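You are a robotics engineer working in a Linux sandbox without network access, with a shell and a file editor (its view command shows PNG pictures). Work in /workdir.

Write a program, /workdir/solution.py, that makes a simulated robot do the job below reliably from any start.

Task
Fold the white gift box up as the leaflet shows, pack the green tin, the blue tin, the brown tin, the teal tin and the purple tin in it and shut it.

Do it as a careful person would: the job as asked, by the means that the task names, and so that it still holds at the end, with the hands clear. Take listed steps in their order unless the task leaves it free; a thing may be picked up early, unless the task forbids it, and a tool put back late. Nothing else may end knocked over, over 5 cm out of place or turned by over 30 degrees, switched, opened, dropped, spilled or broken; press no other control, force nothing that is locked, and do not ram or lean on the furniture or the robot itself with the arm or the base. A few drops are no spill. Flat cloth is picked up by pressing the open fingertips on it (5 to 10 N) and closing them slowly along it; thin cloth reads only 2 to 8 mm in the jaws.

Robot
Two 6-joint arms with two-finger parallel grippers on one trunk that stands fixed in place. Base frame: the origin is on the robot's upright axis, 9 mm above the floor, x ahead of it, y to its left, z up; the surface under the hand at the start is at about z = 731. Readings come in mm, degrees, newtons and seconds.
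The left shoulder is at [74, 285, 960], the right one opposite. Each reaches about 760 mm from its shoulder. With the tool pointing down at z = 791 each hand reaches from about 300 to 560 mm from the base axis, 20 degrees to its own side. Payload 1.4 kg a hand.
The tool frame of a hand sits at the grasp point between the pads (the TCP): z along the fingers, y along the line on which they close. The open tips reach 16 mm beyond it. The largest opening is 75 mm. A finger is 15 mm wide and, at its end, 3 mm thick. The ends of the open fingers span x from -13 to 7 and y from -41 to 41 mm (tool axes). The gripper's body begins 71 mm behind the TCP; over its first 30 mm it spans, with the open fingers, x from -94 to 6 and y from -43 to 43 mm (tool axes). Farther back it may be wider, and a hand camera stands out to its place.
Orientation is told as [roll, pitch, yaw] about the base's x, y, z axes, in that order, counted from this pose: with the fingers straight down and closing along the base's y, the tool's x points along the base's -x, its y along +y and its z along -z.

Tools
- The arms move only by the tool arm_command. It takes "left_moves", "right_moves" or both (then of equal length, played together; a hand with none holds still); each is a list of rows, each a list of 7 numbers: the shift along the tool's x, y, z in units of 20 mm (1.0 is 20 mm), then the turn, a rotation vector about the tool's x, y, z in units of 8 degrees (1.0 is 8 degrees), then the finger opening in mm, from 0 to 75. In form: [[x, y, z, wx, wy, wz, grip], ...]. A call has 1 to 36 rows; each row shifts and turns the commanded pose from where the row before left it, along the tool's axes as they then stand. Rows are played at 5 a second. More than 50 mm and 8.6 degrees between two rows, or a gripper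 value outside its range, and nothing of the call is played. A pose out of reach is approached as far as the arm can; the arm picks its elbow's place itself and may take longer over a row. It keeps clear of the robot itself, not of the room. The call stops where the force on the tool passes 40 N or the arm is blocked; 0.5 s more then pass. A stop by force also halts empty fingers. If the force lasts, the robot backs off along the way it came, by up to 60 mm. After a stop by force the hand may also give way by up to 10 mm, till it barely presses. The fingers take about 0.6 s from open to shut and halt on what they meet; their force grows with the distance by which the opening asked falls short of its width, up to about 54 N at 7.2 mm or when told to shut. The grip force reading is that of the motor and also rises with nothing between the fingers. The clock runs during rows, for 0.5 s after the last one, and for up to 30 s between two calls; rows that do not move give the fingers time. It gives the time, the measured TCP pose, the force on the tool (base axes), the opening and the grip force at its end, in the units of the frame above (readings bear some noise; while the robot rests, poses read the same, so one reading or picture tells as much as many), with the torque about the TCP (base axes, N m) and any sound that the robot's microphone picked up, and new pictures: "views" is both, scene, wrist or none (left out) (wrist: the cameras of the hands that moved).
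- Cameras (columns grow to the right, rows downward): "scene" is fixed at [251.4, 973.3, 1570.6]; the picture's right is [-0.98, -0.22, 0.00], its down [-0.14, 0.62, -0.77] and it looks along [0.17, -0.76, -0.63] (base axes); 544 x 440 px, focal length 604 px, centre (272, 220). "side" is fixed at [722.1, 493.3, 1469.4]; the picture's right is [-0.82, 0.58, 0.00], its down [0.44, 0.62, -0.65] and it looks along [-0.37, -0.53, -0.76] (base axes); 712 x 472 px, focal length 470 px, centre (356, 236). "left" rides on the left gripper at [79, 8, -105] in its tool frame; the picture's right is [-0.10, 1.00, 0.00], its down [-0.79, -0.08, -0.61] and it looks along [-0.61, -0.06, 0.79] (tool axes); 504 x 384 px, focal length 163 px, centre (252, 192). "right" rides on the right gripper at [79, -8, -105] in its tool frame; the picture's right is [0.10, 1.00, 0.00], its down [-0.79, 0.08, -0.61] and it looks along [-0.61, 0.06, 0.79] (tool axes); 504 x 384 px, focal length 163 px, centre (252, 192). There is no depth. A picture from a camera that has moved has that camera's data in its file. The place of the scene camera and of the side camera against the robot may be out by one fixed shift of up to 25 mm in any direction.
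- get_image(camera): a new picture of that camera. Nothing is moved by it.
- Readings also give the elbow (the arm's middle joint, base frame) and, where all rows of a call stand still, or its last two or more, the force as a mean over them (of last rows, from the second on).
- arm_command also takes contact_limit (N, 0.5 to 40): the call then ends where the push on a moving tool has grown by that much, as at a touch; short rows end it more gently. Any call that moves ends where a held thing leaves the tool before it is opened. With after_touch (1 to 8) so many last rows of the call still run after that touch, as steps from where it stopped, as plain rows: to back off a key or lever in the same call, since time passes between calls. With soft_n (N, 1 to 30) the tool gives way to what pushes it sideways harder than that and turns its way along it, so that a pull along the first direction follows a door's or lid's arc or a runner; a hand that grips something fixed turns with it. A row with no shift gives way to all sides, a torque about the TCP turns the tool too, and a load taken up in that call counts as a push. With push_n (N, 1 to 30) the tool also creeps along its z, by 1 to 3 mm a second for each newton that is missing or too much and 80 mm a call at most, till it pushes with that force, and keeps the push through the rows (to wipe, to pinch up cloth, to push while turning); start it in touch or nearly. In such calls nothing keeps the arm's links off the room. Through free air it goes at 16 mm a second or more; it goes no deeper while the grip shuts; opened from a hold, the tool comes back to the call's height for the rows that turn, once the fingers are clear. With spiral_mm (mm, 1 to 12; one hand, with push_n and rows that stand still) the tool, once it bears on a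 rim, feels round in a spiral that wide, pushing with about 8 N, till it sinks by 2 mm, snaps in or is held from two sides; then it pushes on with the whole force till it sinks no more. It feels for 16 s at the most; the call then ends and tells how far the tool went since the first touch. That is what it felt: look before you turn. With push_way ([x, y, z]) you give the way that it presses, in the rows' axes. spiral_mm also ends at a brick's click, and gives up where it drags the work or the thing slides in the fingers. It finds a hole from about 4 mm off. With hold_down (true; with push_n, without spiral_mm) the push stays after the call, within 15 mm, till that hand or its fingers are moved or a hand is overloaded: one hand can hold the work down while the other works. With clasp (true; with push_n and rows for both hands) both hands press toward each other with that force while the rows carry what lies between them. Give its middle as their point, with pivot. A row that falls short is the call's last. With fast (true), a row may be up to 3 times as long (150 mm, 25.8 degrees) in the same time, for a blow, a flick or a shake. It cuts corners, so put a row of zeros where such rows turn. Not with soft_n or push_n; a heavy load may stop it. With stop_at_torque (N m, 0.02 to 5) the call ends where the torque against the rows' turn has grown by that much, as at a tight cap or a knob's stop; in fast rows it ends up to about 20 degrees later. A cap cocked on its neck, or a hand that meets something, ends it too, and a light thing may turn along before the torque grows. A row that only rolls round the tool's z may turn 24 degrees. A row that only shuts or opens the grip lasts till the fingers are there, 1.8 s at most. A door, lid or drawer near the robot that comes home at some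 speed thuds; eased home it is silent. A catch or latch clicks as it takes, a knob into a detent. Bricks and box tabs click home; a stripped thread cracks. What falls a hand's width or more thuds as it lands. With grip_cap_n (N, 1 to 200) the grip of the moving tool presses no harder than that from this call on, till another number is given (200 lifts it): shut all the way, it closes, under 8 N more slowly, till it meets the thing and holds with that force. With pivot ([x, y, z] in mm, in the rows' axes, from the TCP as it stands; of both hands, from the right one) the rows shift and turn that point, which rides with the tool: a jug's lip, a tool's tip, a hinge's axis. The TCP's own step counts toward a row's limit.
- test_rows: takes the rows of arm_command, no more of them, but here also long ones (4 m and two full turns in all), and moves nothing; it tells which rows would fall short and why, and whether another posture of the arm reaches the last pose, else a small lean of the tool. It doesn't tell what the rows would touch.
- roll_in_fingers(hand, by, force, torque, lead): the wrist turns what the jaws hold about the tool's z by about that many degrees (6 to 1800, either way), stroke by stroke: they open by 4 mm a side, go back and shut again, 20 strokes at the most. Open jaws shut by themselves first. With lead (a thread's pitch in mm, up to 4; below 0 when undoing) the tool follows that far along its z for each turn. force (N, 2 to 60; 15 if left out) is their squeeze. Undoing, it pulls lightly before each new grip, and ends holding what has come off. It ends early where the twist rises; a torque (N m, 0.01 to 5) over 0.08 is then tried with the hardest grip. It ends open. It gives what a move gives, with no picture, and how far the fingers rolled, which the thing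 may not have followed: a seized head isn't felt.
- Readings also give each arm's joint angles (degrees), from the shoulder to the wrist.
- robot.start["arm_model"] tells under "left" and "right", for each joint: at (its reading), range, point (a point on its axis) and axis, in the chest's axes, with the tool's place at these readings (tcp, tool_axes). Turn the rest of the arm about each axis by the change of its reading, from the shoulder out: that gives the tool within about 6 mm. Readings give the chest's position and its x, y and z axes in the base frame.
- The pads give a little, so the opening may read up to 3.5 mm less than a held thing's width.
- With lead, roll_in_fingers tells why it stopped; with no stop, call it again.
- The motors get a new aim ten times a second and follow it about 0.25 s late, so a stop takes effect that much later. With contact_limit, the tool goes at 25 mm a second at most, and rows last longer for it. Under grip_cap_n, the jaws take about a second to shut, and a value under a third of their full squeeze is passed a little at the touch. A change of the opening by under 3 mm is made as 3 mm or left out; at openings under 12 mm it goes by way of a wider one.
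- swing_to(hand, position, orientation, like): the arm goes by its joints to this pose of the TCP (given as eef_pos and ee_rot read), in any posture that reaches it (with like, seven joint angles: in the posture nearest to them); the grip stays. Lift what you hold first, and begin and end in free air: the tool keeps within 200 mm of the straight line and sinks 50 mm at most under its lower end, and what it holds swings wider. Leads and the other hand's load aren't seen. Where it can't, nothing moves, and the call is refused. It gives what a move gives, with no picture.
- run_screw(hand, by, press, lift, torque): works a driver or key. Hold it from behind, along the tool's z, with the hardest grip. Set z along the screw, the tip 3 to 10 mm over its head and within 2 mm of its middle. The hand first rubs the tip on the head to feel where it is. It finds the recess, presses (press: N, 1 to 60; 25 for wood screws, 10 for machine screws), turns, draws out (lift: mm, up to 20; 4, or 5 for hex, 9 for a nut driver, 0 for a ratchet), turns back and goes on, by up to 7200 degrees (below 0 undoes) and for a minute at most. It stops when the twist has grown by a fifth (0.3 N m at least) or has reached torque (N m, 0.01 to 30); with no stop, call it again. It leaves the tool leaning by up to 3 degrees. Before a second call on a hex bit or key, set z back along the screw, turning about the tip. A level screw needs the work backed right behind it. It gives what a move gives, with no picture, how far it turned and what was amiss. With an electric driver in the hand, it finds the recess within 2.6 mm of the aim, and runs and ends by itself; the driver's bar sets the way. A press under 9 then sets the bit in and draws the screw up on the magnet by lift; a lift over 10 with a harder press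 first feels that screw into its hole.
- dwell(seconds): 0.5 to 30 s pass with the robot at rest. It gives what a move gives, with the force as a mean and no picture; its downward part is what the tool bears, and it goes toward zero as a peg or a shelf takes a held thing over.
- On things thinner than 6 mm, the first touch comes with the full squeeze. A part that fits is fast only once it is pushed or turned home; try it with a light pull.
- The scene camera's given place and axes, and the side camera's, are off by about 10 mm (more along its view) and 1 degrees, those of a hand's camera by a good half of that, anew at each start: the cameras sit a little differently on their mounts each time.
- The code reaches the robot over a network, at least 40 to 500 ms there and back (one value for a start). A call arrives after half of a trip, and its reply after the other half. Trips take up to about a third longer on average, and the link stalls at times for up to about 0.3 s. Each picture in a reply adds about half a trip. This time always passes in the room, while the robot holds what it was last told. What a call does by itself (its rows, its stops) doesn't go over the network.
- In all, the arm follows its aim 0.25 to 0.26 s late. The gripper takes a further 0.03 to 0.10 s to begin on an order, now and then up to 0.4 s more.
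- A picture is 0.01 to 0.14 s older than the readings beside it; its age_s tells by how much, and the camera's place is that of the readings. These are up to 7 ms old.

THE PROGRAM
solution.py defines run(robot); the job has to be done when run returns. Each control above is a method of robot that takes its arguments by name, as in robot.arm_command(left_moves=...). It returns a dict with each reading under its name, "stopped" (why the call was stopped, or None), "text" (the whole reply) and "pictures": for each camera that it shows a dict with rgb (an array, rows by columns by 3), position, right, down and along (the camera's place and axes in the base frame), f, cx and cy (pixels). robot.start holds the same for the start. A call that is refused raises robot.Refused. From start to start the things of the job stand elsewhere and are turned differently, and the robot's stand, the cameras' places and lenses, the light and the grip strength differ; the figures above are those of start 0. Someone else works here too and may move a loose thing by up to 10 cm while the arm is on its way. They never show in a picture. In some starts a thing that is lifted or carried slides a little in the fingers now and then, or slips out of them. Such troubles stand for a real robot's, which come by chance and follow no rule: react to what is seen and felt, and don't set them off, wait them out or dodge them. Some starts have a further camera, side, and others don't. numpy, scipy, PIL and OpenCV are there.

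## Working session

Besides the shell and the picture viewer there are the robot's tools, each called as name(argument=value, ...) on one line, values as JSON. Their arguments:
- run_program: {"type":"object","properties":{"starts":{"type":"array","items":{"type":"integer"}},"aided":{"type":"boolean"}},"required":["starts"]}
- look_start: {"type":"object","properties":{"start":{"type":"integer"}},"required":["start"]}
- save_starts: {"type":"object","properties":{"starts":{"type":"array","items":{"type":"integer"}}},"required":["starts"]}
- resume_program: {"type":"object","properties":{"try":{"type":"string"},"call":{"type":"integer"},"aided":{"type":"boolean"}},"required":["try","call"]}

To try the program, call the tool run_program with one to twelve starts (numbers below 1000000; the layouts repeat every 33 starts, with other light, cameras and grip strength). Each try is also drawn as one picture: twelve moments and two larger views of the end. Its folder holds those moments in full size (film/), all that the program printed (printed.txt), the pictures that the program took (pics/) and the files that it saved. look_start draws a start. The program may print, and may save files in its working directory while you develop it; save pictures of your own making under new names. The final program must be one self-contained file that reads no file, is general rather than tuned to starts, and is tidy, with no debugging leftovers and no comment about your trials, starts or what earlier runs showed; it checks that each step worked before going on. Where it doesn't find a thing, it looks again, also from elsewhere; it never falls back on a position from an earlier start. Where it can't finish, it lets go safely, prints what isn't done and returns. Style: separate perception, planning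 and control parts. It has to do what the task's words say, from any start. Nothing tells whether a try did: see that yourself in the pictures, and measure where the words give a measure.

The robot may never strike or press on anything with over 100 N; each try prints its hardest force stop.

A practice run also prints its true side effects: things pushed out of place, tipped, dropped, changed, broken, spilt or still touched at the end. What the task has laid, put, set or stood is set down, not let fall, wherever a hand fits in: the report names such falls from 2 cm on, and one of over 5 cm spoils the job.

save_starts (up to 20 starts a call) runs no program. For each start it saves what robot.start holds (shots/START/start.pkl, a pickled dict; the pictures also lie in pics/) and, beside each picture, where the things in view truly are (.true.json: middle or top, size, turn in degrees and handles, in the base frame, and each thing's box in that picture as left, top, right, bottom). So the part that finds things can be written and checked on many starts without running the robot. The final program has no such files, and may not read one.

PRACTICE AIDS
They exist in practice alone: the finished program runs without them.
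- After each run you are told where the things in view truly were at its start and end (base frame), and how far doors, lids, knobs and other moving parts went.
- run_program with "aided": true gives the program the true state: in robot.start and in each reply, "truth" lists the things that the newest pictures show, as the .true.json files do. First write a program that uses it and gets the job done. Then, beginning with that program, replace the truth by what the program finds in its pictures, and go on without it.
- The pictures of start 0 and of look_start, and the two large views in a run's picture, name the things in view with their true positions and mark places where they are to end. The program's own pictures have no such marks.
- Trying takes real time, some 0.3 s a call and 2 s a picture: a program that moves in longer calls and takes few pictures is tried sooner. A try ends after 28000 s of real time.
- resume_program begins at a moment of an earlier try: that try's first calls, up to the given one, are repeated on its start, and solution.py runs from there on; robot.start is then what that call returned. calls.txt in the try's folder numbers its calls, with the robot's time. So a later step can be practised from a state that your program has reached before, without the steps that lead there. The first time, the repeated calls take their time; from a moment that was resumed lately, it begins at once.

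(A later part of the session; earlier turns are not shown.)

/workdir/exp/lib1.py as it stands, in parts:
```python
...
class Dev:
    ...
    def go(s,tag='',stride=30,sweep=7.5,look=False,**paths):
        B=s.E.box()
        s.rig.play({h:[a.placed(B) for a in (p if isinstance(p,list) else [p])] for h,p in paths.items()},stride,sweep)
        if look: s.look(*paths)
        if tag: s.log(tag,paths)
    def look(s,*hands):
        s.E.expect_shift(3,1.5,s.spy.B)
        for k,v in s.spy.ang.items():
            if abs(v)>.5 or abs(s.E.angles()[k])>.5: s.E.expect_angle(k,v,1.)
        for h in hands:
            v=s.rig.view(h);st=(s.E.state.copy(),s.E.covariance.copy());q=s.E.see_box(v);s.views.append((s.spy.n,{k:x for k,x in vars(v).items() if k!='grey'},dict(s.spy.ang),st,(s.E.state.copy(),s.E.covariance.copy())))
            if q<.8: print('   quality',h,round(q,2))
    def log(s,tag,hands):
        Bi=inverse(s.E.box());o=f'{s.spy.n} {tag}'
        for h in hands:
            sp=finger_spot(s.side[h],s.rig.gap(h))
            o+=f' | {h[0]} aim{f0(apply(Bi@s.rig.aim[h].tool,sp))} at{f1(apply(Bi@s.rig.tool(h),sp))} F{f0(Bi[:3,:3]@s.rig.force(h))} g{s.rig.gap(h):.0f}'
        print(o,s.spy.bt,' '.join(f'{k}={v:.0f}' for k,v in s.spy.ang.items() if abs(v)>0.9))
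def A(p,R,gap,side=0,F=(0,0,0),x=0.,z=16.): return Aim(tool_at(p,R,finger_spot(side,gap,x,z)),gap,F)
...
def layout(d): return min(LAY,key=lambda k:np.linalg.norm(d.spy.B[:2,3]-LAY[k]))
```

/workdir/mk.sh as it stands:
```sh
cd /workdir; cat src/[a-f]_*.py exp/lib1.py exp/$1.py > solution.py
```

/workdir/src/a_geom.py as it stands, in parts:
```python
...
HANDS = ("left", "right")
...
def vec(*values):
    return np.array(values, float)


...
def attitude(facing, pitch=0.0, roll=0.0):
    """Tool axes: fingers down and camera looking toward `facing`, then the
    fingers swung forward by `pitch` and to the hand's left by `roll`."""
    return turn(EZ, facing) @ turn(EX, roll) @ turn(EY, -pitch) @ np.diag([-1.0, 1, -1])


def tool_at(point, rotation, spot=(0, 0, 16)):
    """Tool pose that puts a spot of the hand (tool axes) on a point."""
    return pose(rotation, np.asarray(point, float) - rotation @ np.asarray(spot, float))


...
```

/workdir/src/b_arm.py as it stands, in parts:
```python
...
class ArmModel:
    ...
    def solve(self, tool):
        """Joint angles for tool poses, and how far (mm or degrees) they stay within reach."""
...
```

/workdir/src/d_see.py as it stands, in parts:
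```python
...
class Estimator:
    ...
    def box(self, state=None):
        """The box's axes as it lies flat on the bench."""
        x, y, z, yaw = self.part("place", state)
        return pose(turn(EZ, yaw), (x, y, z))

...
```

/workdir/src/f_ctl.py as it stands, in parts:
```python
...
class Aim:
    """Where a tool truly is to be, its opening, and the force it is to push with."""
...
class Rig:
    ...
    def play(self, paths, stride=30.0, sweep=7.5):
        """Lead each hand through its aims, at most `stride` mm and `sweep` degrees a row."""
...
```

run_program(starts=[0,2,14,23], aided=true)

```text
start 0: the program ran to its end; ended at 64 s after 36 calls; force stops 0; side effects: glass box is still touched; picture: runs/008_start0/film.png
truly, at the start (base frame, mm): white gift box middle [331.0, 12.0, 733.0], turned -9.0 degrees; tin middle [223.0, -230.0, 744.0], turned 140.0 degrees; white gift box inside top [331.0, 14.0, 734.0], turned -9.0 degrees; tin middle [330.0, -234.0, 744.0], turned 79.0 degrees; tin middle [407.0, -241.0, 744.0], turned -115.0 degrees; tin middle [578.0, -256.0, 744.0], turned -116.0 degrees; tin middle [471.0, -162.0, 744.0], turned -157.0 degrees; white gift box left side middle [219.0, 31.0, 733.0], turned to 0.0 degrees (shut 90.0, open 0.0); white gift box left back ear middle [239.0, 147.0, 733.0], turned to 0.0 degrees (shut 90.0, open 0.0); white gift box back wall middle [350.0, 129.0, 733.0], turned to -0.0 degrees (shut 90.0, open 0.0); white gift box left front ear middle [200.0, -88.0, 733.0], turned to 0.0 degrees (shut 90.0, open 0.0); white gift box front wall middle [312.0, -104.0, 733.0], turned to -0.0 degrees (shut 90.0, open 0.0); white gift box inner wall middle [304.0, -153.0, 733.0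], turned to 0.0 degrees (shut 90.0, open 0.0); white gift box wall top middle [308.0, -129.0, 733.0], turned to 0.0 degrees (shut 90.0, open 0.0); driftwood stick middle [239.0, -388.0, 740.0], turned -104.0 degrees; white gift box right side middle [443.0, -6.0, 733.0], turned to 0.0 degrees (shut 90.0, open 0.0)
truly, at the end (base frame, mm): white gift box middle [334.0, 9.0, 733.0], turned -9.0 degrees; tin middle [223.0, -230.0, 744.0], turned 140.0 degrees; white gift box inside top [334.0, 11.0, 734.0], turned -9.0 degrees; tin middle [330.0, -234.0, 744.0], turned 79.0 degrees; tin middle [407.0, -241.0, 744.0], turned -115.0 degrees; tin middle [578.0, -256.0, 744.0], turned -116.0 degrees; tin middle [471.0, -162.0, 744.0], turned -157.0 degrees; white gift box right side middle [446.0, -9.0, 733.0], turned to 0.2 degrees (shut 90.0, open 0.0); white gift box back wall middle [353.0, 126.0, 733.0], turned to 0.0 degrees (shut 90.0, open 0.0); white gift box left back ear middle [242.0, 144.0, 733.0], turned to 0.0 degrees (shut 90.0, open 0.0); white gift box left side middle [222.0, 28.0, 733.0], turned to 0.0 degrees (shut 90.0, open 0.0); white gift box right front ear middle [426.0, -128.0, 733.0], turned to -0.0 degrees (shut 90.0, open 0.0); white gift box front wall middle [315.0, -108.0, 733.0], turned to -0.0 degrees (shut 90.0, open 0.0); white gift box right back ear middle [465.0, 107.0, 733.0], turned to 0.0 degrees (shut 90.0, open 0.0); white gift box wall top middle [311.0, -132.0, 733.0], turned to -0.0 degrees (shut 90.0, open 0.0); white gift box lid middle [372.0, 237.0, 733.0], turned to -0.0 degrees (shut 90.0, open 0.0)
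truly, parts that move: white gift box left side turns from 90 (shut) to 0 (open) degrees: 0 at the start, 0 to 0 on the way, 0 at the end; white gift box left back ear turns from 90 (shut) to 0 (open) degrees: 0 at the start, 0 to 0 on the way, 0 at the end; white gift box back wall turns from 90 (shut) to 0 (open) degrees: -0 at the start, -0 to -0 on the way, 0 at the end; white gift box left front ear turns from 90 (shut) to 0 (open) degrees: 0 at the start, 0 to 0 on the way, 0 at the end; white gift box front wall turns from 90 (shut) to 0 (open) degrees: -0 at the start, -0 to -0 on the way, -0 at the end; white gift box inner wall turns from 90 (shut) to 0 (open) degrees: 0 at the start, 0 to 0 on the way, 0 at the end; white gift box wall top turns from 90 (shut) to 0 (open) degrees: 0 at the start, 0 to 0 on the way, -0 at the end; white gift box right side turns from 90 (shut) to 0 (open) degrees: 0 at the start, 0 to 0.2 on the way, 0.2 at the end
                                                                                                                                                                                                                                                                                                                                                                                                                                                                                                                                                                                                                                                                                                                                                                                                                                                                                                                                                                                                                                                                                                                                                                                                                                                                                                                                                                                                                                                                                  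                                                                                                                                                                                                                                                                                                                                                                                                                                                                                                                                                                                                                                                                                                                                                                                                                                                                                                                                                                                                                                                                                                                .

start 2: the program ran to its end; ended at 12 s after 6 calls; force stops 0; side effects: glass box is still touched; picture: runs/008_start2/film.png
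truly, at the start (base frame, mm): white gift box middle [355.0, 39.0, 744.0], turned -1.0 degrees; tin middle [436.0, -219.0, 756.0], turned 89.0 degrees; white gift box inside top [355.0, 41.0, 746.0], turned -1.0 degrees; tin middle [262.0, -205.0, 756.0], turned -22.0 degrees; tin middle [545.0, -143.0, 756.0], turned -175.0 degrees; tin middle [643.0, -70.0, 756.0], turned 123.0 degrees; tin middle [559.0, -45.0, 756.0], turned 105.0 degrees; white gift box inner wall middle [353.0, -128.0, 744.0], turned to 0.0 degrees (shut 90.0, open 0.0); white gift box wall top middle [353.0, -104.0, 744.0], turned to 0.0 degrees (shut 90.0, open 0.0); white gift box front wall middle [353.0, -79.0, 744.0], turned to -0.0 degrees (shut 90.0, open 0.0); white gift box left side middle [242.0, 41.0, 744.0], turned to 0.0 degrees (shut 90.0, open 0.0); white gift box left front ear middle [240.0, -79.0, 744.0], turned to -0.0 degrees (shut 90.0, open 0.0); white gift box left back ear middle [244.0, 159.0, 744.0], turned to 0.0 degrees (shut 90.0, open 0.0); driftwood stick middle [407.0, -373.0, 751.0], turned -88.0 degrees; driftwood stick middle [287.0, -383.0, 751.0], turned -93.0 degrees; white gift box right front ear middle [466.0, -83.0, 744.0], turned to -0.0 degrees (shut 90.0, open 0.0)
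truly, at the end (base frame, mm): white gift box middle [356.0, 39.0, 744.0], turned -1.0 degrees; tin middle [436.0, -219.0, 756.0], turned 89.0 degrees; white gift box inside top [356.0, 41.0, 746.0], turned -1.0 degrees; tin middle [262.0, -205.0, 756.0], turned -22.0 degrees; tin middle [545.0, -143.0, 756.0], turned -175.0 degrees; tin middle [643.0, -70.0, 756.0], turned 123.0 degrees; tin middle [559.0, -45.0, 756.0], turned 105.0 degrees; white gift box back wall middle [357.0, 157.0, 744.0], turned to 0.0 degrees (shut 90.0, open 0.0); white gift box left back ear middle [244.0, 158.0, 744.0], turned to 0.0 degrees (shut 90.0, open 0.0); white gift box left side middle [242.0, 41.0, 744.0], turned to 0.0 degrees (shut 90.0, open 0.0); white gift box right front ear middle [467.0, -83.0, 744.0], turned to -0.0 degrees (shut 90.0, open 0.0); white gift box right side middle [469.0, 37.0, 744.0], turned to 0.0 degrees (shut 90.0, open 0.0); white gift box front wall middle [354.0, -79.0, 744.0], turned to -0.0 degrees (shut 90.0, open 0.0); white gift box wall top middle [353.0, -104.0, 744.0], turned to -0.0 degrees (shut 90.0, open 0.0); white gift box inner wall middle [353.0, -129.0, 744.0], turned to -0.0 degrees (shut 90.0, open 0.0); white gift box lid middle [359.0, 270.0, 744.0], turned to -0.0 degrees (shut 90.0, open 0.0)
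truly, parts that move: white gift box inner wall turns from 90 (shut) to 0 (open) degrees: 0 at the start, 0 to 0 on the way, -0 at the end; white gift box wall top turns from 90 (shut) to 0 (open) degrees: 0 at the start, 0 to 0 on the way, -0 at the end; white gift box front wall turns from 90 (shut) to 0 (open) degrees: -0 at the start, -0 to -0 on the way, -0 at the end; white gift box left side turns from 90 (shut) to 0 (open) degrees: 0 at the start, 0 to 0 on the way, 0 at the end; white gift box left front ear turns from 90 (shut) to 0 (open) degrees: -0 at the start, -0 to -0 on the way, -0 at the end; white gift box left back ear turns from 90 (shut) to 0 (open) degrees: 0 at the start, 0 to 0 on the way, 0 at the end; white gift box right front ear turns from 90 (shut) to 0 (open) degrees: -0 at the start, -0 to -0 on the way, -0 at the end; white gift box lid flap turns from 90 (shut) to 0 (open) degrees: 0 at the start, 0 to 0 on the way, 0 at the end
                                                                                                                                                                                                                                                                                                                                                                                                                                                                                                                                                                                                                                                                                                                                                                                                                                                                                                                                                                                                                                                                                                                                                                                                                                                                                                                                                                                                                                                                            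                                                                                                                                                                                                                                                                                                                                                                                                                                                                                                                                                                                                                                                                                                                                                                                                                                                                                                                                                                                                                                                                                                                      .

start 14: the program ran to its end; ended at 4 s after 2 calls; force stops 0; side effects: none; picture: runs/008_start14/film.png
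truly, at the start (base frame, mm): white gift box middle [323.0, 41.0, 736.0], turned 13.0 degrees; tin middle [549.0, -232.0, 748.0], turned 150.0 degrees; white gift box inside top [323.0, 43.0, 738.0], turned 13.0 degrees; tin middle [298.0, -249.0, 748.0], turned -148.0 degrees; tin middle [445.0, -188.0, 748.0], turned 1.0 degrees; tin middle [611.0, -139.0, 748.0], turned 53.0 degrees; tin middle [472.0, -290.0, 748.0], turned 2.0 degrees; white gift box left side middle [213.0, 16.0, 736.0], turned to 0.0 degrees (shut 90.0, open 0.0); white gift box front wall middle [349.0, -74.0, 736.0], turned to -0.0 degrees (shut 90.0, open 0.0); white gift box left front ear middle [240.0, -101.0, 736.0], turned to 0.0 degrees (shut 90.0, open 0.0); white gift box wall top middle [355.0, -98.0, 736.0], turned to 0.0 degrees (shut 90.0, open 0.0); driftwood stick middle [301.0, -421.0, 743.0], turned -91.0 degrees; white gift box inner wall middle [360.0, -122.0, 736.0], turned to 0.0 degrees (shut 90.0, open 0.0); white gift box left back ear middle [187.0, 131.0, 736.0], turned to 0.0 degrees (shut 90.0, open 0.0); white gift box back wall middle [297.0, 157.0, 736.0], turned to -0.0 degrees (shut 90.0, open 0.0); driftwood stick middle [361.0, -434.0, 743.0], turned -90.0 degrees
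truly, at the end (base frame, mm): white gift box middle [323.0, 41.0, 736.0], turned 13.0 degrees; tin middle [549.0, -232.0, 748.0], turned 150.0 degrees; white gift box inside top [323.0, 43.0, 738.0], turned 13.0 degrees; tin middle [298.0, -249.0, 748.0], turned -148.0 degrees; tin middle [445.0, -188.0, 748.0], turned 1.0 degrees; tin middle [611.0, -139.0, 748.0], turned 53.0 degrees; tin middle [472.0, -290.0, 748.0], turned 2.0 degrees; white gift box lid flap middle [247.0, 373.0, 736.0], turned to 0.0 degrees (shut 90.0, open 0.0); white gift box lid middle [272.0, 267.0, 736.0], turned to 0.0 degrees (shut 90.0, open 0.0); white gift box left lid wing middle [170.0, 247.0, 736.0], turned to 0.0 degrees (shut 90.0, open 0.0); driftwood stick middle [420.0, -407.0, 743.0], turned -86.0 degrees; driftwood stick middle [301.0, -421.0, 743.0], turned -91.0 degrees; driftwood stick middle [361.0, -434.0, 743.0], turned -90.0 degrees; white gift box right lid wing middle [372.0, 293.0, 736.0], turned to 0.0 degrees (shut 90.0, open 0.0); white gift box inner wall middle [360.0, -122.0, 736.0], turned to 0.0 degrees (shut 90.0, open 0.0); white gift box back wall middle [297.0, 157.0, 736.0], turned to -0.0 degrees (shut 90.0, open 0.0)
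truly, parts that move: white gift box left side turns from 90 (shut) to 0 (open) degrees: 0 at the start, 0 to 0 on the way, 0 at the end; white gift box front wall turns from 90 (shut) to 0 (open) degrees: -0 at the start, -0 to -0 on the way, -0 at the end; white gift box left front ear turns from 90 (shut) to 0 (open) degrees: 0 at the start, 0 to 0 on the way, 0 at the end; white gift box wall top turns from 90 (shut) to 0 (open) degrees: 0 at the start, 0 to 0 on the way, 0 at the end; white gift box inner wall turns from 90 (shut) to 0 (open) degrees: 0 at the start, 0 to 0 on the way, 0 at the end; white gift box left back ear turns from 90 (shut) to 0 (open) degrees: 0 at the start, 0 to 0 on the way, 0 at the end; white gift box back wall turns from 90 (shut) to 0 (open) degrees: -0 at the start, -0 to -0 on the way, -0 at the end; white gift box lid flap turns from 90 (shut) to 0 (open) degrees: 0 at the start, 0 to 0 on the way, 0 at the end
                                                                                                                                                                                                                                                                                                                                                                                                                                                                                                                                                                                                                                                                                                                                                                                                                                                                                                                                                                                                                                                                                                                                                                                                                                                                                                                                                                                                                                                                                        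                                                                                                                                                                                                                                                                                                                                                                                                                                                                                                                                                                                                                                                                                                                                                                                                                                                                                                                                                                                                                                                                                                          .

start 23: the program ran to its end; ended at 63 s after 36 calls; force stops 0; side effects: glass box is still touched; picture: runs/008_start23/film.png
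truly, at the start (base frame, mm): white gift box middle [328.0, 74.0, 743.0], turned -9.0 degrees; tin middle [213.0, -191.0, 755.0], turned 5.0 degrees; white gift box inside top [328.0, 76.0, 745.0], turned -9.0 degrees; tin middle [414.0, -175.0, 755.0], turned 166.0 degrees; tin middle [335.0, -203.0, 755.0], turned 64.0 degrees; tin middle [486.0, -252.0, 755.0], turned 70.0 degrees; tin middle [506.0, -147.0, 755.0], turned -49.0 degrees; white gift box left side middle [216.0, 92.0, 743.0], turned to 0.0 degrees (shut 90.0, open 0.0); white gift box front wall middle [309.0, -43.0, 743.0], turned to -0.0 degrees (shut 90.0, open 0.0); white gift box left front ear middle [197.0, -27.0, 743.0], turned to -0.0 degrees (shut 90.0, open 0.0); driftwood stick middle [359.0, -371.0, 750.0], turned -97.0 degrees; white gift box wall top middle [305.0, -67.0, 743.0], turned to 0.0 degrees (shut 90.0, open 0.0); driftwood stick middle [296.0, -386.0, 750.0], turned -101.0 degrees; white gift box inner wall middle [302.0, -91.0, 743.0], turned to 0.0 degrees (shut 90.0, open 0.0); driftwood stick middle [239.0, -362.0, 750.0], turned -102.0 degrees; driftwood stick middle [413.0, -415.0, 750.0], turned -105.0 degrees
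truly, at the end (base frame, mm): white gift box middle [326.0, 70.0, 743.0], turned -11.0 degrees; tin middle [213.0, -191.0, 755.0], turned 5.0 degrees; white gift box inside top [327.0, 72.0, 745.0], turned -11.0 degrees; tin middle [414.0, -175.0, 755.0], turned 166.0 degrees; tin middle [335.0, -203.0, 755.0], turned 64.0 degrees; tin middle [486.0, -252.0, 755.0], turned 70.0 degrees; tin middle [506.0, -147.0, 755.0], turned -49.0 degrees; white gift box right side middle [437.0, 48.0, 744.0], turned to 0.8 degrees (shut 90.0, open 0.0); white gift box left back ear middle [238.0, 207.0, 743.0], turned to 0.0 degrees (shut 90.0, open 0.0); white gift box back wall middle [349.0, 186.0, 743.0], turned to 0.0 degrees (shut 90.0, open 0.0); white gift box left side middle [215.0, 92.0, 743.0], turned to 0.0 degrees (shut 90.0, open 0.0); white gift box right front ear middle [414.0, -70.0, 744.0], turned to -0.0 degrees (shut 90.0, open 0.0); white gift box front wall middle [303.0, -46.0, 743.0], turned to -0.0 degrees (shut 90.0, open 0.0); white gift box right back ear middle [460.0, 164.0, 744.0], turned to 0.0 degrees (shut 90.0, open 0.0); white gift box wall top middle [299.0, -70.0, 743.0], turned to -0.0 degrees (shut 90.0, open 0.0); white gift box left lid wing middle [270.0, 320.0, 743.0], turned to 0.0 degrees (shut 90.0, open 0.0)
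truly, parts that move: white gift box left side turns from 90 (shut) to 0 (open) degrees: 0 at the start, 0 to 0 on the way, 0 at the end; white gift box front wall turns from 90 (shut) to 0 (open) degrees: -0 at the start, -0 to -0 on the way, -0 at the end; white gift box left front ear turns from 90 (shut) to 0 (open) degrees: -0 at the start, -0 to -0 on the way, -0 at the end; white gift box wall top turns from 90 (shut) to 0 (open) degrees: 0 at the start, 0 to 0 on the way, -0 at the end; white gift box inner wall turns from 90 (shut) to 0 (open) degrees: 0 at the start, 0 to 0 on the way, -0 at the end; white gift box lid flap turns from 90 (shut) to 0 (open) degrees: 0 at the start, 0 to 0 on the way, 0 at the end; white gift box lid turns from 90 (shut) to 0 (open) degrees: 0 at the start, 0 to 0 on the way, -0 at the end; white gift box left lid wing turns from 90 (shut) to 0 (open) degrees: 0 at the start, 0 to 0 on the way, 0 at the end
                                                                                                                                                                                                                                                                                                                                                                                                                                                                                                                                                                                                                                                                                                                                                                                                                                                                                                                                                                                                                                                                                                                                                                                                                                                                                                                                                                                                                                                                                           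                                                                                                                                                                                                                                                                                                                                                                                                                                                                                                                                                                                                                                                                                                                                                                                                                                                                                                                                                                                                                                                                                                       .
```

```bash
cd /workdir && for s in 0 2 14; do cut -c1-260 runs/008_start$s/printed.txt | grep -v '^ *\.\?$' | grep -v '^  File\|^    ' | head -18; done;  cut -c1-200 runs/008_start23/printed.txt | head -14
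```

```text
variant 0 10 4
5 hold | l aim[-36 66 7] at[-45.1 73.6 5.8] F[-5 5 25] g0 [331 12 733 -9 0] 
9 over | r aim[146 -22 12] at[141.7 -26.2 9.7] F[-2 -1 1] g60 [332 12 733 -9 0] 
10 down | r aim[144 -20 1] at[140.4 -24.2 4.8] F[-0 -1 4] g60 [332 12 733 -9 0] 
12 in | r aim[135 -20 1] at[135.8 -23.0 2.8] F[4 -2 4] g60 [332 12 733 -9 0] 
13 th10 | r aim[135 -20 9] at[134.9 -22.0 3.9] F[4 0 -0] g60 [332 12 733 -9 0] 
15 th20 | r aim[131 -19 16] at[115.0 -16.6 5.9] F[-3 -4 1] g60 [332 12 733 -9 0] 
16 th35 | r aim[128 -20 26] at[111.9 -20.6 14.1] F[3 2 0] g60 [332 11 733 -9 0] 
17 th50 | r aim[121 -20 35] at[106.3 -20.1 21.1] F[4 4 -1] g60 [332 11 733 -9 0] 
18 th70 | r aim[104 -20 33] at[102.8 -19.0 30.7] F[4 5 -1] g60 [332 11 733 -9 0] 
20 th90 | r aim[92 -17 36] at[90.1 -16.6 32.8] F[7 6 -1] g60 [332 11 733 -9 0] 
21 th70 | r aim[104 -20 33] at[103.1 -18.2 32.9] F[-5 -5 1] g60 [332 11 733 -9 0] 
22 th50 | r aim[114 -20 27] at[113.0 -17.8 27.7] F[3 4 -0] g60 [332 11 733 -9 0] 
23 th30 | r aim[121 -20 18] at[118.6 -20.1 17.7] F[-7 -5 2] g60 [333 11 733 -9 0] 
24 th10 | r aim[124 -20 7] at[123.9 -19.4 6.8] F[3 4 -1] g60 [333 11 733 -9 0] 
25 th50 | r aim[114 -20 27] at[113.8 -19.9 24.4] F[1 0 -1] g60 [333 11 733 -9 0] 
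27 th90 | r aim[92 -20 36] at[93.6 -20.4 33.9] F[4 2 -2] g60 [333 11 733 -9 0] 
28 th110 | r aim[82 -20 34] at[84.1 -18.8 34.2] F[5 4 -1] g60 [333 10 733 -9 0] 
variant 20 25 4
5 hold | l aim[-36 66 7] at[-45.1 74.0 5.9] F[-6 5 27] g0 [355 39 744 -1 0] 
   !! 6 ['right hand out of reach, approached as far as the arm can: row 13 (row 13: joint 4 at its end (1 is at the shoulder); short by 17.0 mm and 7.0 degrees)']
Traceback (most recent call last):
<run_path>.Trouble: a pose was out of reach
variant 0 25 7
   !! 2 ["left hand out of reach, approached as far as the arm can: row 2 (row 2: the arm would meet the robot's body; short by 26.0 mm and 5.0 degrees)"]
Traceback (most recent call last):
<run_path>.Trouble: a pose was out of reach
variant 20 10 7
5 hold | l aim[-36 66 7] at[-47.9 68.5 4.6] F[-5 3 24] g0 [328 74 743 -9 0] 
9 over | r aim[146 -13 14] at[146.2 -9.7 16.0] F[4 5 -1] g61 [328 74 743 -9 0] 
10 down | r aim[145 -14 3] at[144.7 -14.6 2.5] F[-4 -2 3] g61 [328 74 743 -9 0] 
12 in | r aim[137 -19 3] at[135.4 -13.5 3.2] F[8 1 3] g61 [328 74 743 -9 0] 
13 th10 | r aim[136 -14 11] at[134.6 -13.8 4.6] F[6 -1 -1] g61 [328 74 743 -9 0] 
   quality right 0.8
15 th20 | r aim[134 -14 18] at[135.1 -13.8 4.1] F[7 -0 -1] g61 [328 74 743 -9 0] 
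16 th35 | r aim[129 -14 28] at[134.9 -14.9 5.8] F[9 1 -2] g61 [328 73 743 -9 0] side+=3
17 th50 | r aim[122 -14 37] at[95.5 -16.4 9.6] F[1 2 -1] g61 [325 71 743 -11 0] 
18 th70 | r aim[105 -14 35] at[104.1 -14.0 33.8] F[-1 -2 1] g61 [325 71 743 -11 0] 
20 th90 | r aim[95 -9 37] at[92.9 -10.3 35.7] F[2 1 -1] g61 [325 71 743 -11 0] 
21 th70 | r aim[105 -14 35] at[107.0 -13.5 36.9] F[2 2 0] g61 [325 71 743 -11 0] 
22 th50 | r aim[115 -14 29] at[116.0 -14.6 29.1] F[-4 -3 1] g61 [325 71 743 -11 0] 
```

```bash
cd /workdir && cat > exp/e4.py <<'EOF'
def exp(d):
    rig=d.rig
    pitch,roll={0:(0,8),23:(15,12)}[layout(d)]
    print('variant',pitch,roll)
    d.go('',left=A([-40,330,170],attitude(0),75),right=A([-40,-330,170],attitude(0),75))
    RH=attitude(-60,30)
    d.go('',left=A([-30,70,50],RH,0));d.go('',look=True,left=A([-30,70,15],RH,0,x=6.3),stride=12)
    d.go('hold',stride=4,left=[A([-30,70,4],RH,0,x=6.3,F=(0,0,-20))]*3)
    R=attitude(90,pitch,roll);g=50;d.side['right']=-1
    x=6.3 if pitch else 0
    Y=0
    def F(r,th,n=0,off=0,t=0):
        u=vec(np.cos(np.radians(th)),0,np.sin(np.radians(th)));w=vec(u[2],0,-u[0])
        return A(vec(91.5,Y,1.5)+r*u+off*w,R,g,side=-1,F=-n*u-t*w,x=x,z=17)
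    d.go('',right=A([145,Y,60],R,g,side=-1,x=x),look=True)
    for N in (7,11,16):
        d.go('over',right=[A([145,Y,30],R,g,side=-1,x=x),A([145,Y,12],R,g,side=-1,x=x)],look=True,stride=12)
        d.go('down',right=[A([144,Y,0],R,g,side=-1,x=x,z=17)]+[A([144,Y,0],R,g,side=-1,x=x,z=17,F=(0,0,-4))]*2,stride=4)
        d.go(f'in{N}',right=[A([135,Y,0],R,g,side=-1,x=x,z=17,F=(-N,0,-3))]*3,stride=3,look=True)
        d.go('unload',right=[F(43.5,0,N,1.5,1)]*2,stride=3)
        d.go('t3',right=[F(43.5,4,N,1.5,3)]*2,stride=3)
        d.go('t3',right=[F(43.5,15,N*.8,1.5,3)],stride=3)
        d.go('t3',right=[F(43.5,30,N*.6,1.5,3)],stride=3)
        d.go('t3',right=[F(43.5,50,N*.3,1.5,3)],stride=3,look=True)
        if d.spy.ang['side+']>20: break
    for th in (70,50,30,10,50,90,70,50,30,90,110,130,110,90,70,50):
        d.go(f'th{th}',right=[F(33,th,0,1.5)],stride=4,look=th in(90,130))
    rig.robot.dwell(seconds=20);d.log('wait',['right'])
EOF
./mk.sh e4; cat > show.sh <<'EOF'
for r in $(ls -d /workdir/runs/* | sort | tail -${1:-1}); do echo "== $r"; cut -c1-${3:-220} $r/printed.txt | grep -v '^ *\.\?$' | grep -v '^  File\|^    [a-z^~]' | head -${2:-60}; done
EOF
chmod +x show.sh
```

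```text
(no output)
```

run_program(starts=[0,23], aided=true)

```text
start 0: the program ran to its end; ended at 93 s after 61 calls; force stops 0; side effects: glass box is still touched; picture: runs/009_start0/film.png
truly, at the start (base frame, mm): white gift box middle [331.0, 12.0, 733.0], turned -9.0 degrees; tin middle [223.0, -230.0, 744.0], turned 140.0 degrees; white gift box inside top [331.0, 14.0, 734.0], turned -9.0 degrees; tin middle [330.0, -234.0, 744.0], turned 79.0 degrees; tin middle [407.0, -241.0, 744.0], turned -115.0 degrees; tin middle [578.0, -256.0, 744.0], turned -116.0 degrees; tin middle [471.0, -162.0, 744.0], turned -157.0 degrees; white gift box left side middle [219.0, 31.0, 733.0], turned to 0.0 degrees (shut 90.0, open 0.0); white gift box left back ear middle [239.0, 147.0, 733.0], turned to 0.0 degrees (shut 90.0, open 0.0); white gift box back wall middle [350.0, 129.0, 733.0], turned to -0.0 degrees (shut 90.0, open 0.0); white gift box left front ear middle [200.0, -88.0, 733.0], turned to 0.0 degrees (shut 90.0, open 0.0); white gift box front wall middle [312.0, -104.0, 733.0], turned to -0.0 degrees (shut 90.0, open 0.0); white gift box inner wall middle [304.0, -153.0, 733.0], turned to 0.0 degrees (shut 90.0, open 0.0); white gift box wall top middle [308.0, -129.0, 733.0], turned to 0.0 degrees (shut 90.0, open 0.0); driftwood stick middle [239.0, -388.0, 740.0], turned -104.0 degrees; white gift box right side middle [443.0, -6.0, 733.0], turned to 0.0 degrees (shut 90.0, open 0.0)
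truly, at the end (base frame, mm): white gift box middle [333.0, 8.0, 733.0], turned -10.0 degrees; tin middle [223.0, -230.0, 744.0], turned 140.0 degrees; white gift box inside top [334.0, 10.0, 734.0], turned -10.0 degrees; tin middle [330.0, -234.0, 744.0], turned 79.0 degrees; tin middle [407.0, -241.0, 744.0], turned -115.0 degrees; tin middle [578.0, -256.0, 744.0], turned -116.0 degrees; tin middle [471.0, -162.0, 744.0], turned -157.0 degrees; white gift box right side middle [445.0, -11.0, 733.0], turned to 0.0 degrees (shut 90.0, open 0.0); white gift box back wall middle [353.0, 125.0, 733.0], turned to 0.0 degrees (shut 90.0, open 0.0); white gift box left back ear middle [242.0, 143.0, 733.0], turned to 0.0 degrees (shut 90.0, open 0.0); white gift box left side middle [222.0, 27.0, 733.0], turned to 0.0 degrees (shut 90.0, open 0.0); white gift box right back ear middle [465.0, 105.0, 733.0], turned to 0.0 degrees (shut 90.0, open 0.0); white gift box right front ear middle [424.0, -130.0, 733.0], turned to 0.0 degrees (shut 90.0, open 0.0); white gift box front wall middle [313.0, -109.0, 733.0], turned to -0.0 degrees (shut 90.0, open 0.0); white gift box lid middle [373.0, 236.0, 733.0], turned to -0.0 degrees (shut 90.0, open 0.0); white gift box left lid wing middle [271.0, 256.0, 733.0], turned to 0.0 degrees (shut 90.0, open 0.0)
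truly, parts that move: white gift box left side turns from 90 (shut) to 0 (open) degrees: 0 at the start, 0 to 0 on the way, 0 at the end; white gift box left back ear turns from 90 (shut) to 0 (open) degrees: 0 at the start, 0 to 0 on the way, 0 at the end; white gift box back wall turns from 90 (shut) to 0 (open) degrees: -0 at the start, -0 to -0 on the way, 0 at the end; white gift box left front ear turns from 90 (shut) to 0 (open) degrees: 0 at the start, 0 to 0 on the way, 0 at the end; white gift box front wall turns from 90 (shut) to 0 (open) degrees: -0 at the start, -0 to -0 on the way, -0 at the end; white gift box inner wall turns from 90 (shut) to 0 (open) degrees: 0 at the start, 0 to 0 on the way, 0 at the end; white gift box wall top turns from 90 (shut) to 0 (open) degrees: 0 at the start, 0 to 0 on the way, -0 at the end; white gift box right side turns from 90 (shut) to 0 (open) degrees: 0 at the start, 0 to 8.1 on the way, 0 at the end
                                                                                                                                                                                                                                                                                                                                                                                                                                                                                                                                                                                                                                                                                                                                                                                                                                                                                                                                                                                                                                                                                                                                                                                                                                                                                                                                                                                                                                                                                    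                                                                                                                                                                                                                                                                                                                                                                                                                                                                                                                                                                                                                                                                                                                                                                                                                                                                                                                                                                                                                                                                                                              .

start 23: the program ran to its end; ended at 93 s after 61 calls; force stops 0; side effects: glass box is still touched; picture: runs/009_start23/film.png
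truly, at the start (base frame, mm): white gift box middle [328.0, 74.0, 743.0], turned -9.0 degrees; tin middle [213.0, -191.0, 755.0], turned 5.0 degrees; white gift box inside top [328.0, 76.0, 745.0], turned -9.0 degrees; tin middle [414.0, -175.0, 755.0], turned 166.0 degrees; tin middle [335.0, -203.0, 755.0], turned 64.0 degrees; tin middle [486.0, -252.0, 755.0], turned 70.0 degrees; tin middle [506.0, -147.0, 755.0], turned -49.0 degrees; white gift box left side middle [216.0, 92.0, 743.0], turned to 0.0 degrees (shut 90.0, open 0.0); white gift box front wall middle [309.0, -43.0, 743.0], turned to -0.0 degrees (shut 90.0, open 0.0); white gift box left front ear middle [197.0, -27.0, 743.0], turned to -0.0 degrees (shut 90.0, open 0.0); driftwood stick middle [359.0, -371.0, 750.0], turned -97.0 degrees; white gift box wall top middle [305.0, -67.0, 743.0], turned to 0.0 degrees (shut 90.0, open 0.0); driftwood stick middle [296.0, -386.0, 750.0], turned -101.0 degrees; white gift box inner wall middle [302.0, -91.0, 743.0], turned to 0.0 degrees (shut 90.0, open 0.0); driftwood stick middle [239.0, -362.0, 750.0], turned -102.0 degrees; driftwood stick middle [413.0, -415.0, 750.0], turned -105.0 degrees
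truly, at the end (base frame, mm): white gift box middle [329.0, 72.0, 743.0], turned -9.0 degrees; tin middle [213.0, -191.0, 755.0], turned 5.0 degrees; white gift box inside top [330.0, 74.0, 745.0], turned -9.0 degrees; tin middle [414.0, -175.0, 755.0], turned 166.0 degrees; tin middle [335.0, -203.0, 755.0], turned 64.0 degrees; tin middle [486.0, -252.0, 755.0], turned 70.0 degrees; tin middle [506.0, -147.0, 755.0], turned -49.0 degrees; white gift box right side middle [441.0, 53.0, 743.0], turned to 0.0 degrees (shut 90.0, open 0.0); white gift box back wall middle [349.0, 188.0, 743.0], turned to 0.0 degrees (shut 90.0, open 0.0); white gift box left back ear middle [238.0, 206.0, 743.0], turned to 0.0 degrees (shut 90.0, open 0.0); white gift box left side middle [218.0, 90.0, 743.0], turned to 0.0 degrees (shut 90.0, open 0.0); white gift box right back ear middle [460.0, 169.0, 743.0], turned to 0.1 degrees (shut 90.0, open 0.0); white gift box right front ear middle [421.0, -65.0, 743.0], turned to 0.0 degrees (shut 90.0, open 0.0); white gift box front wall middle [310.0, -45.0, 743.0], turned to -0.0 degrees (shut 90.0, open 0.0); white gift box lid middle [368.0, 300.0, 743.0], turned to -0.0 degrees (shut 90.0, open 0.0); white gift box left lid wing middle [266.0, 320.0, 743.0], turned to 0.0 degrees (shut 90.0, open 0.0)
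truly, parts that move: white gift box left side turns from 90 (shut) to 0 (open) degrees: 0 at the start, 0 to 0 on the way, 0 at the end; white gift box front wall turns from 90 (shut) to 0 (open) degrees: -0 at the start, -0 to -0 on the way, -0 at the end; white gift box left front ear turns from 90 (shut) to 0 (open) degrees: -0 at the start, -0 to -0 on the way, -0 at the end; white gift box wall top turns from 90 (shut) to 0 (open) degrees: 0 at the start, 0 to 0 on the way, -0 at the end; white gift box inner wall turns from 90 (shut) to 0 (open) degrees: 0 at the start, 0 to 0 on the way, 0 at the end; white gift box lid flap turns from 90 (shut) to 0 (open) degrees: 0 at the start, 0 to 0 on the way, 0 at the end; white gift box lid turns from 90 (shut) to 0 (open) degrees: 0 at the start, 0 to 0 on the way, -0 at the end; white gift box left lid wing turns from 90 (shut) to 0 (open) degrees: 0 at the start, 0 to 0 on the way, 0 at the end
                                                                                                                                                                                                                                                                                                                                                                                                                                                                                                                                                                                                                                                                                                                                                                                                                                                                                                                                                                                                                                                                                                                                                                                                                                                                                                                                                                                                                                                                                            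                                                                                                                                                                                                                                                                                                                                                                                                                                                                                                                                                                                                                                                                                                                                                                                                                                                                                                                                                                                                                                                                                                      .
```

```bash
cd /workdir && ./show.sh 2
```

```text
== /workdir/runs/009_start0
variant 0 8
5 hold | l aim[-27 65 7] at[-35.7 73.8 5.0] F[-4 5 29] g0 [331 12 733 -9 0] 
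9 over | r aim[144 -2 12] at[136.0 -10.6 11.9] F[-0 -0 1] g50 [331 12 733 -9 0] 
10 down | r aim[144 -0 1] at[135.2 -9.5 4.7] F[2 2 8] g50 [331 12 733 -9 0] 
12 in7 | r aim[139 -1 1] at[134.7 -11.1 4.2] F[4 -4 7] g51 [331 12 733 -9 0] 
13 unload | r aim[135 0 1] at[134.6 -9.9 5.3] F[4 -4 3] g51 [332 12 733 -9 0] 
14 t3 | r aim[135 -0 4] at[135.4 -9.7 6.3] F[8 1 -1] g51 [332 12 733 -9 0] 
15 t3 | r aim[134 -0 12] at[111.5 4.0 12.2] F[-0 -2 0] g50 [332 12 733 -9 0] side+=1
16 t3 | r aim[130 0 23] at[102.5 3.7 18.0] F[3 2 -1] g50 [332 12 733 -9 0] side+=1
18 t3 | r aim[116 2 35] at[98.2 6.7 26.0] F[5 6 -1] g50 [332 11 733 -9 0] side+=1
20 over | r aim[147 1 12] at[137.4 -8.2 8.4] F[1 3 -2] g50 [332 11 733 -9 0] side+=1
21 down | r aim[144 -0 1] at[137.9 -7.3 1.6] F[-2 -1 6] g50 [332 11 733 -9 0] side+=1
23 in11 | r aim[140 -2 1] at[134.6 -4.3 1.9] F[7 -3 7] g51 [332 11 733 -9 0] side+=1
24 unload | r aim[136 0 1] at[134.3 -3.8 2.5] F[5 -5 2] g51 [332 11 733 -9 0] side+=1
25 t3 | r aim[136 -0 4] at[135.0 -3.5 3.1] F[6 -4 -1] g51 [332 11 733 -9 0] side+=1
26 t3 | r aim[134 0 12] at[136.3 -4.2 3.9] F[8 -2 -3] g51 [332 11 733 -9 0] side+=2
27 t3 | r aim[131 0 23] at[137.3 -4.6 8.5] F[8 0 -3] g51 [332 11 733 -9 0] side+=8
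29 t3 | r aim[115 2 35] at[92.2 8.3 25.1] F[5 4 -1] g50 [332 11 733 -9 0] 
31 over | r aim[147 0 12] at[137.7 -9.8 10.4] F[0 1 -0] g50 [332 11 733 -9 0] 
32 down | r aim[144 -0 1] at[139.0 -7.6 1.5] F[-0 0 5] g50 [332 11 733 -9 0] 
34 in16 | r aim[139 -2 1] at[134.5 -4.0 1.1] F[10 -4 7] g51 [332 10 733 -9 0] 
35 unload | r aim[136 0 1] at[134.8 -4.1 1.3] F[12 -5 4] g51 [332 10 733 -9 0] 
36 t3 | r aim[136 -0 4] at[135.1 -4.0 1.6] F[11 -5 0] g52 [332 10 733 -9 0] 
37 t3 | r aim[135 -0 12] at[135.8 -4.1 2.8] F[13 0 -2] g51 [332 10 733 -9 0] 
38 t3 | r aim[131 -0 23] at[135.9 -3.8 6.6] F[7 -4 -2] g51 [332 10 733 -9 0] side+=5
40 t3 | r aim[115 3 35] at[85.3 8.3 21.1] F[3 2 -0] g50 [332 10 733 -9 0] 
41 th70 | r aim[105 0 33] at[102.0 3.1 31.0] F[3 5 -0] g50 [332 10 733 -10 0] 
42 th50 | r aim[114 0 27] at[113.0 0.3 27.4] F[-6 -4 1] g50 [332 10 733 -10 0] 
43 th30 | r aim[121 -0 18] at[119.3 1.2 18.2] F[-2 -2 1] g50 [332 10 733 -10 0] 
44 th10 | r aim[125 -0 7] at[125.2 -1.1 7.2] F[-2 -1 2] g50 [332 10 733 -10 0] 
45 th50 | r aim[114 0 27] at[114.8 -0.8 25.1] F[5 7 -2] g50 [332 10 733 -10 0] 
47 th90 | r aim[92 1 36] at[92.2 1.0 33.3] F[1 1 -0] g50 [332 10 733 -10 0] 
48 th70 | r aim[105 0 33] at[104.1 -0.1 33.2] F[-5 -6 -0] g50 [332 10 733 -10 0] 
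49 th50 | r aim[114 -0 27] at[113.0 0.6 28.1] F[-3 -3 0] g50 [332 10 733 -10 0] 
50 th30 | r aim[121 -0 18] at[120.6 0.7 17.4] F[-1 -1 2] g50 [332 10 733 -10 0] 
52 th90 | r aim[93 0 35] at[92.9 -1.1 33.9] F[2 2 -1] g50 [333 9 733 -10 0] 
53 th110 | r aim[82 -0 34] at[85.1 2.4 33.5] F[7 6 -1] g50 [333 9 733 -10 0] 
55 th130 | r aim[73 -1 29] at[86.5 3.0 32.9] F[5 2 1] g50 [333 9 733 -10 0] 
56 th110 | r aim[82 0 34] at[86.7 0.1 33.8] F[-2 -4 -0] g50 [333 9 733 -10 0] 
58 th90 | r aim[91 2 35] at[91.1 2.6 36.4] F[-7 -7 1] g50 [333 9 733 -10 0] 
59 th70 | r aim[105 0 33] at[105.7 -0.8 35.3] F[4 4 -1] g50 [333 9 733 -10 0] 
60 th50 | r aim[114 0 27] at[113.9 -0.5 28.0] F[-4 -3 0] g50 [333 9 733 -10 0] 
61 wait | r aim[114 0 27] at[113.9 -0.5 28.0] F[-4 -3 0] g50 [333 8 733 -10 0] 
== /workdir/runs/009_start23
variant 15 12
5 hold | l aim[-27 65 7] at[-40.6 69.5 2.5] F[-4 3 28] g0 [328 74 743 -9 0] 
   quality right 0.79
9 over | r aim[145 8 14] at[130.5 -4.2 12.8] F[-0 -0 1] g49 [328 74 743 -9 0] 
10 down | r aim[144 6 3] at[131.7 -5.6 5.6] F[1 1 6] g49 [328 74 743 -9 0] 
   quality right 0.74
12 in7 | r aim[138 4 3] at[124.9 -0.6 6.1] F[3 -4 7] g49 [328 74 743 -9 0] 
13 unload | r aim[135 6 3] at[115.2 6.3 7.1] F[-0 -5 3] g49 [328 74 743 -9 0] 
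14 t3 | r aim[135 6 6] at[95.1 15.2 8.2] F[1 0 -0] g49 [328 74 743 -9 0] 
15 t3 | r aim[134 6 14] at[93.5 10.8 10.5] F[2 2 -1] g49 [328 74 743 -9 0] 
16 t3 | r aim[130 6 25] at[96.5 11.9 23.9] F[-1 -0 0] g49 [328 74 743 -9 0] 
18 t3 | r aim[123 9 37] at[100.4 17.2 40.3] F[-0 2 -2] g49 [328 74 743 -9 0] 
   quality right 0.53
20 over | r aim[138 2 14] at[128.0 -10.9 9.3] F[-1 -1 2] g49 [328 74 743 -9 0] 
21 down | r aim[144 6 3] at[132.2 -7.8 8.6] F[-0 1 7] g49 [328 74 743 -9 0] 
23 in11 | r aim[139 7 3] at[121.0 0.3 6.3] F[5 -4 8] g49 [328 74 743 -9 0] 
24 unload | r aim[135 6 3] at[92.0 19.6 7.1] F[1 -2 2] g49 [328 73 743 -9 0] 
25 t3 | r aim[135 6 6] at[76.0 24.1 11.4] F[1 0 1] g49 [328 73 743 -9 0] 
26 t3 | r aim[134 6 14] at[77.6 17.1 10.0] F[1 2 -2] g49 [328 73 743 -9 0] 
27 t3 | r aim[130 6 25] at[84.5 13.7 18.4] F[-2 -1 0] g49 [329 73 743 -9 0] 
29 t3 | r aim[118 11 37] at[89.6 16.7 32.0] F[-1 -1 0] g49 [329 73 743 -9 0] 
   quality right 0.39
31 over | r aim[148 3 14] at[139.8 -4.5 9.7] F[-0 0 -1] g49 [329 73 743 -9 0] 
32 down | r aim[144 6 3] at[137.4 -1.9 2.4] F[-2 -3 4] g49 [329 73 743 -9 0] 
34 in16 | r aim[138 5 3] at[135.5 1.9 3.6] F[9 -8 7] g50 [329 73 743 -9 0] 
35 unload | r aim[135 6 3] at[134.1 1.0 2.2] F[10 -8 3] g50 [329 73 743 -9 0] 
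36 t3 | r aim[135 6 6] at[132.8 -1.9 0.4] F[8 -8 -0] g50 [329 73 743 -9 0] side+=4
37 t3 | r aim[134 6 14] at[135.2 0.1 3.3] F[9 -5 -1] g50 [329 73 743 -9 0] side+=1
38 t3 | r aim[130 6 25] at[103.9 7.8 9.2] F[0 -2 1] g49 [328 73 743 -9 0] 
40 t3 | r aim[119 12 37] at[85.1 21.5 40.6] F[-1 -1 3] g49 [329 73 743 -9 0] 
41 th70 | r aim[104 6 35] at[101.9 12.5 39.1] F[2 3 2] g49 [329 73 743 -9 0] 
42 th50 | r aim[114 6 28] at[108.5 -0.2 17.8] F[5 6 2] g49 [329 73 743 -9 0] 
43 th30 | r aim[121 6 19] at[108.0 -3.7 8.4] F[12 13 7] g49 [329 73 743 -9 0] 
44 th10 | r aim[124 6 8] at[108.6 -4.1 7.3] F[16 19 12] g49 [329 73 743 -9 0] 
45 th50 | r aim[114 6 28] at[106.4 -2.3 8.3] F[13 13 6] g49 [329 73 743 -9 0] 
47 th90 | r aim[90 0 37] at[103.4 -6.9 5.8] F[13 11 5] g49 [329 73 743 -9 0] 
48 th70 | r aim[104 6 35] at[103.4 -6.9 6.0] F[13 11 6] g49 [329 73 743 -9 0] 
49 th50 | r aim[114 6 28] at[104.6 -8.1 6.0] F[13 12 5] g49 [329 73 743 -9 0] 
50 th30 | r aim[121 6 19] at[113.4 -2.4 8.5] F[1 1 -2] g49 [329 73 743 -9 0] 
52 th90 | r aim[92 5 37] at[92.2 0.2 6.5] F[12 11 2] g49 [329 73 743 -9 0] 
53 th110 | r aim[82 6 36] at[89.4 0.8 5.7] F[14 12 4] g49 [329 73 743 -9 0] 
55 th130 | r aim[72 6 30] at[89.9 1.0 5.7] F[13 11 3] g49 [329 73 743 -9 0] 
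56 th110 | r aim[82 6 36] at[89.9 0.9 5.8] F[13 12 4] g49 [329 73 743 -9 0] 
58 th90 | r aim[92 7 37] at[89.9 1.0 5.7] F[13 12 3] g49 [329 73 743 -9 0] 
59 th70 | r aim[104 6 35] at[92.1 -0.6 6.2] F[13 13 3] g49 [329 72 743 -9 0] 
60 th50 | r aim[114 6 28] at[97.8 -3.9 7.3] F[6 8 2] g49 [329 72 743 -9 0] 
61 wait | r aim[114 6 28] at[97.8 -3.9 7.3] F[6 8 2] g49 [329 72 743 -9 0] 
```

```bash
cd /workdir && python3 - <<'EOF'
s=open('exp/lib1.py').read()
s=s.replace("""        B=s.E.box()
        s.rig.play(""","""        B=s.E.box()
        for h,p in paths.items():
            m=min(s.rig.arms[h].solve(B@a.tool)[1] for a in (p if isinstance(p,list) else [p]))
            if m<3: print('   MARGIN',h,round(m))
        s.rig.play(""")
s=s.replace("""    def look(s,*hands):""","""    def park(s,*hands):
        s.rig.play({h:[Aim(tool_at((330,330 if h=='left' else -330,s.E.box()[2,3]+190),attitude(0)),75)] for h in hands or HANDS})
    def look(s,*hands):""")
open('exp/lib1.py','w').write(s)
EOF
cat > exp/e4.py <<'EOF'
def exp(d):
    rig=d.rig
    pitch,roll,N={13:(15,12,10),17:(20,25,8)}[layout(d)]
    print('variant',pitch,roll)
    d.park()
    RH=attitude(-50,25)
    d.go('',left=A([40,80,50],RH,0));d.go('',look=True,left=A([40,80,15],RH,0,x=6.3),stride=12)
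    d.go('hold',stride=4,left=[A([40,80,4],RH,0,x=6.3,F=(0,0,-20))]*3)
    R=attitude(90,pitch,-roll);g=30;d.side['right']=1
    x=6.3 if pitch else 0
    Y=-20
    def F(r,th,n=0,off=1.5,up=0):
        u=vec(-np.cos(np.radians(th)),0,np.sin(np.radians(th)));w=vec(-u[2],0,u[0])
        return A(vec(-91.5,Y,1.5)+r*u+off*w,R,g,side=1,F=(n,0,up),x=x,z=17)
    d.go('',right=A([-145,Y,60],R,g,side=1,x=x),look=True)
    for N in (N,N+5):
        g=65
        d.go('over',right=[A([-145,Y,30],R,g,side=1,x=x),A([-145,Y,12],R,g,side=1,x=x)],look=True,stride=12)
        d.go('down',right=[F(52,0)]+[F(52,0,up=-4)]*2,stride=4)
        d.go(f'in{N}',right=[F(43.5,0,N,up=-3)]*3,stride=3)
        d.go('unload',right=[F(43.5,0,N,up=1)]*2,stride=3)
        for th,k in ((8,1),(16,1),(25,.9),(35,.7),(50,.4)):
            d.go(f't{th}',right=[F(43.5,th,N*k,up=1)],stride=3,look=th==35)
        if d.spy.ang['side-']>20: break
    for th in (60,50,40,30,20,60,90,80,70,60,50,40,90):
        d.go(f'th{th}',right=[F(35,th,0,1.5)],stride=4,look=th in(90,130))
    R=attitude(90,pitch,0)
    for th in (90,110,120,130,110,90,80,70,60,50):
        d.go(f'th{th}',right=[F(33,th,0,1.5)],stride=4,look=th in(130,))
    rig.robot.dwell(seconds=20);d.log('wait',['right'])
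EOF
./mk.sh e4
```

```text
(no output)
```

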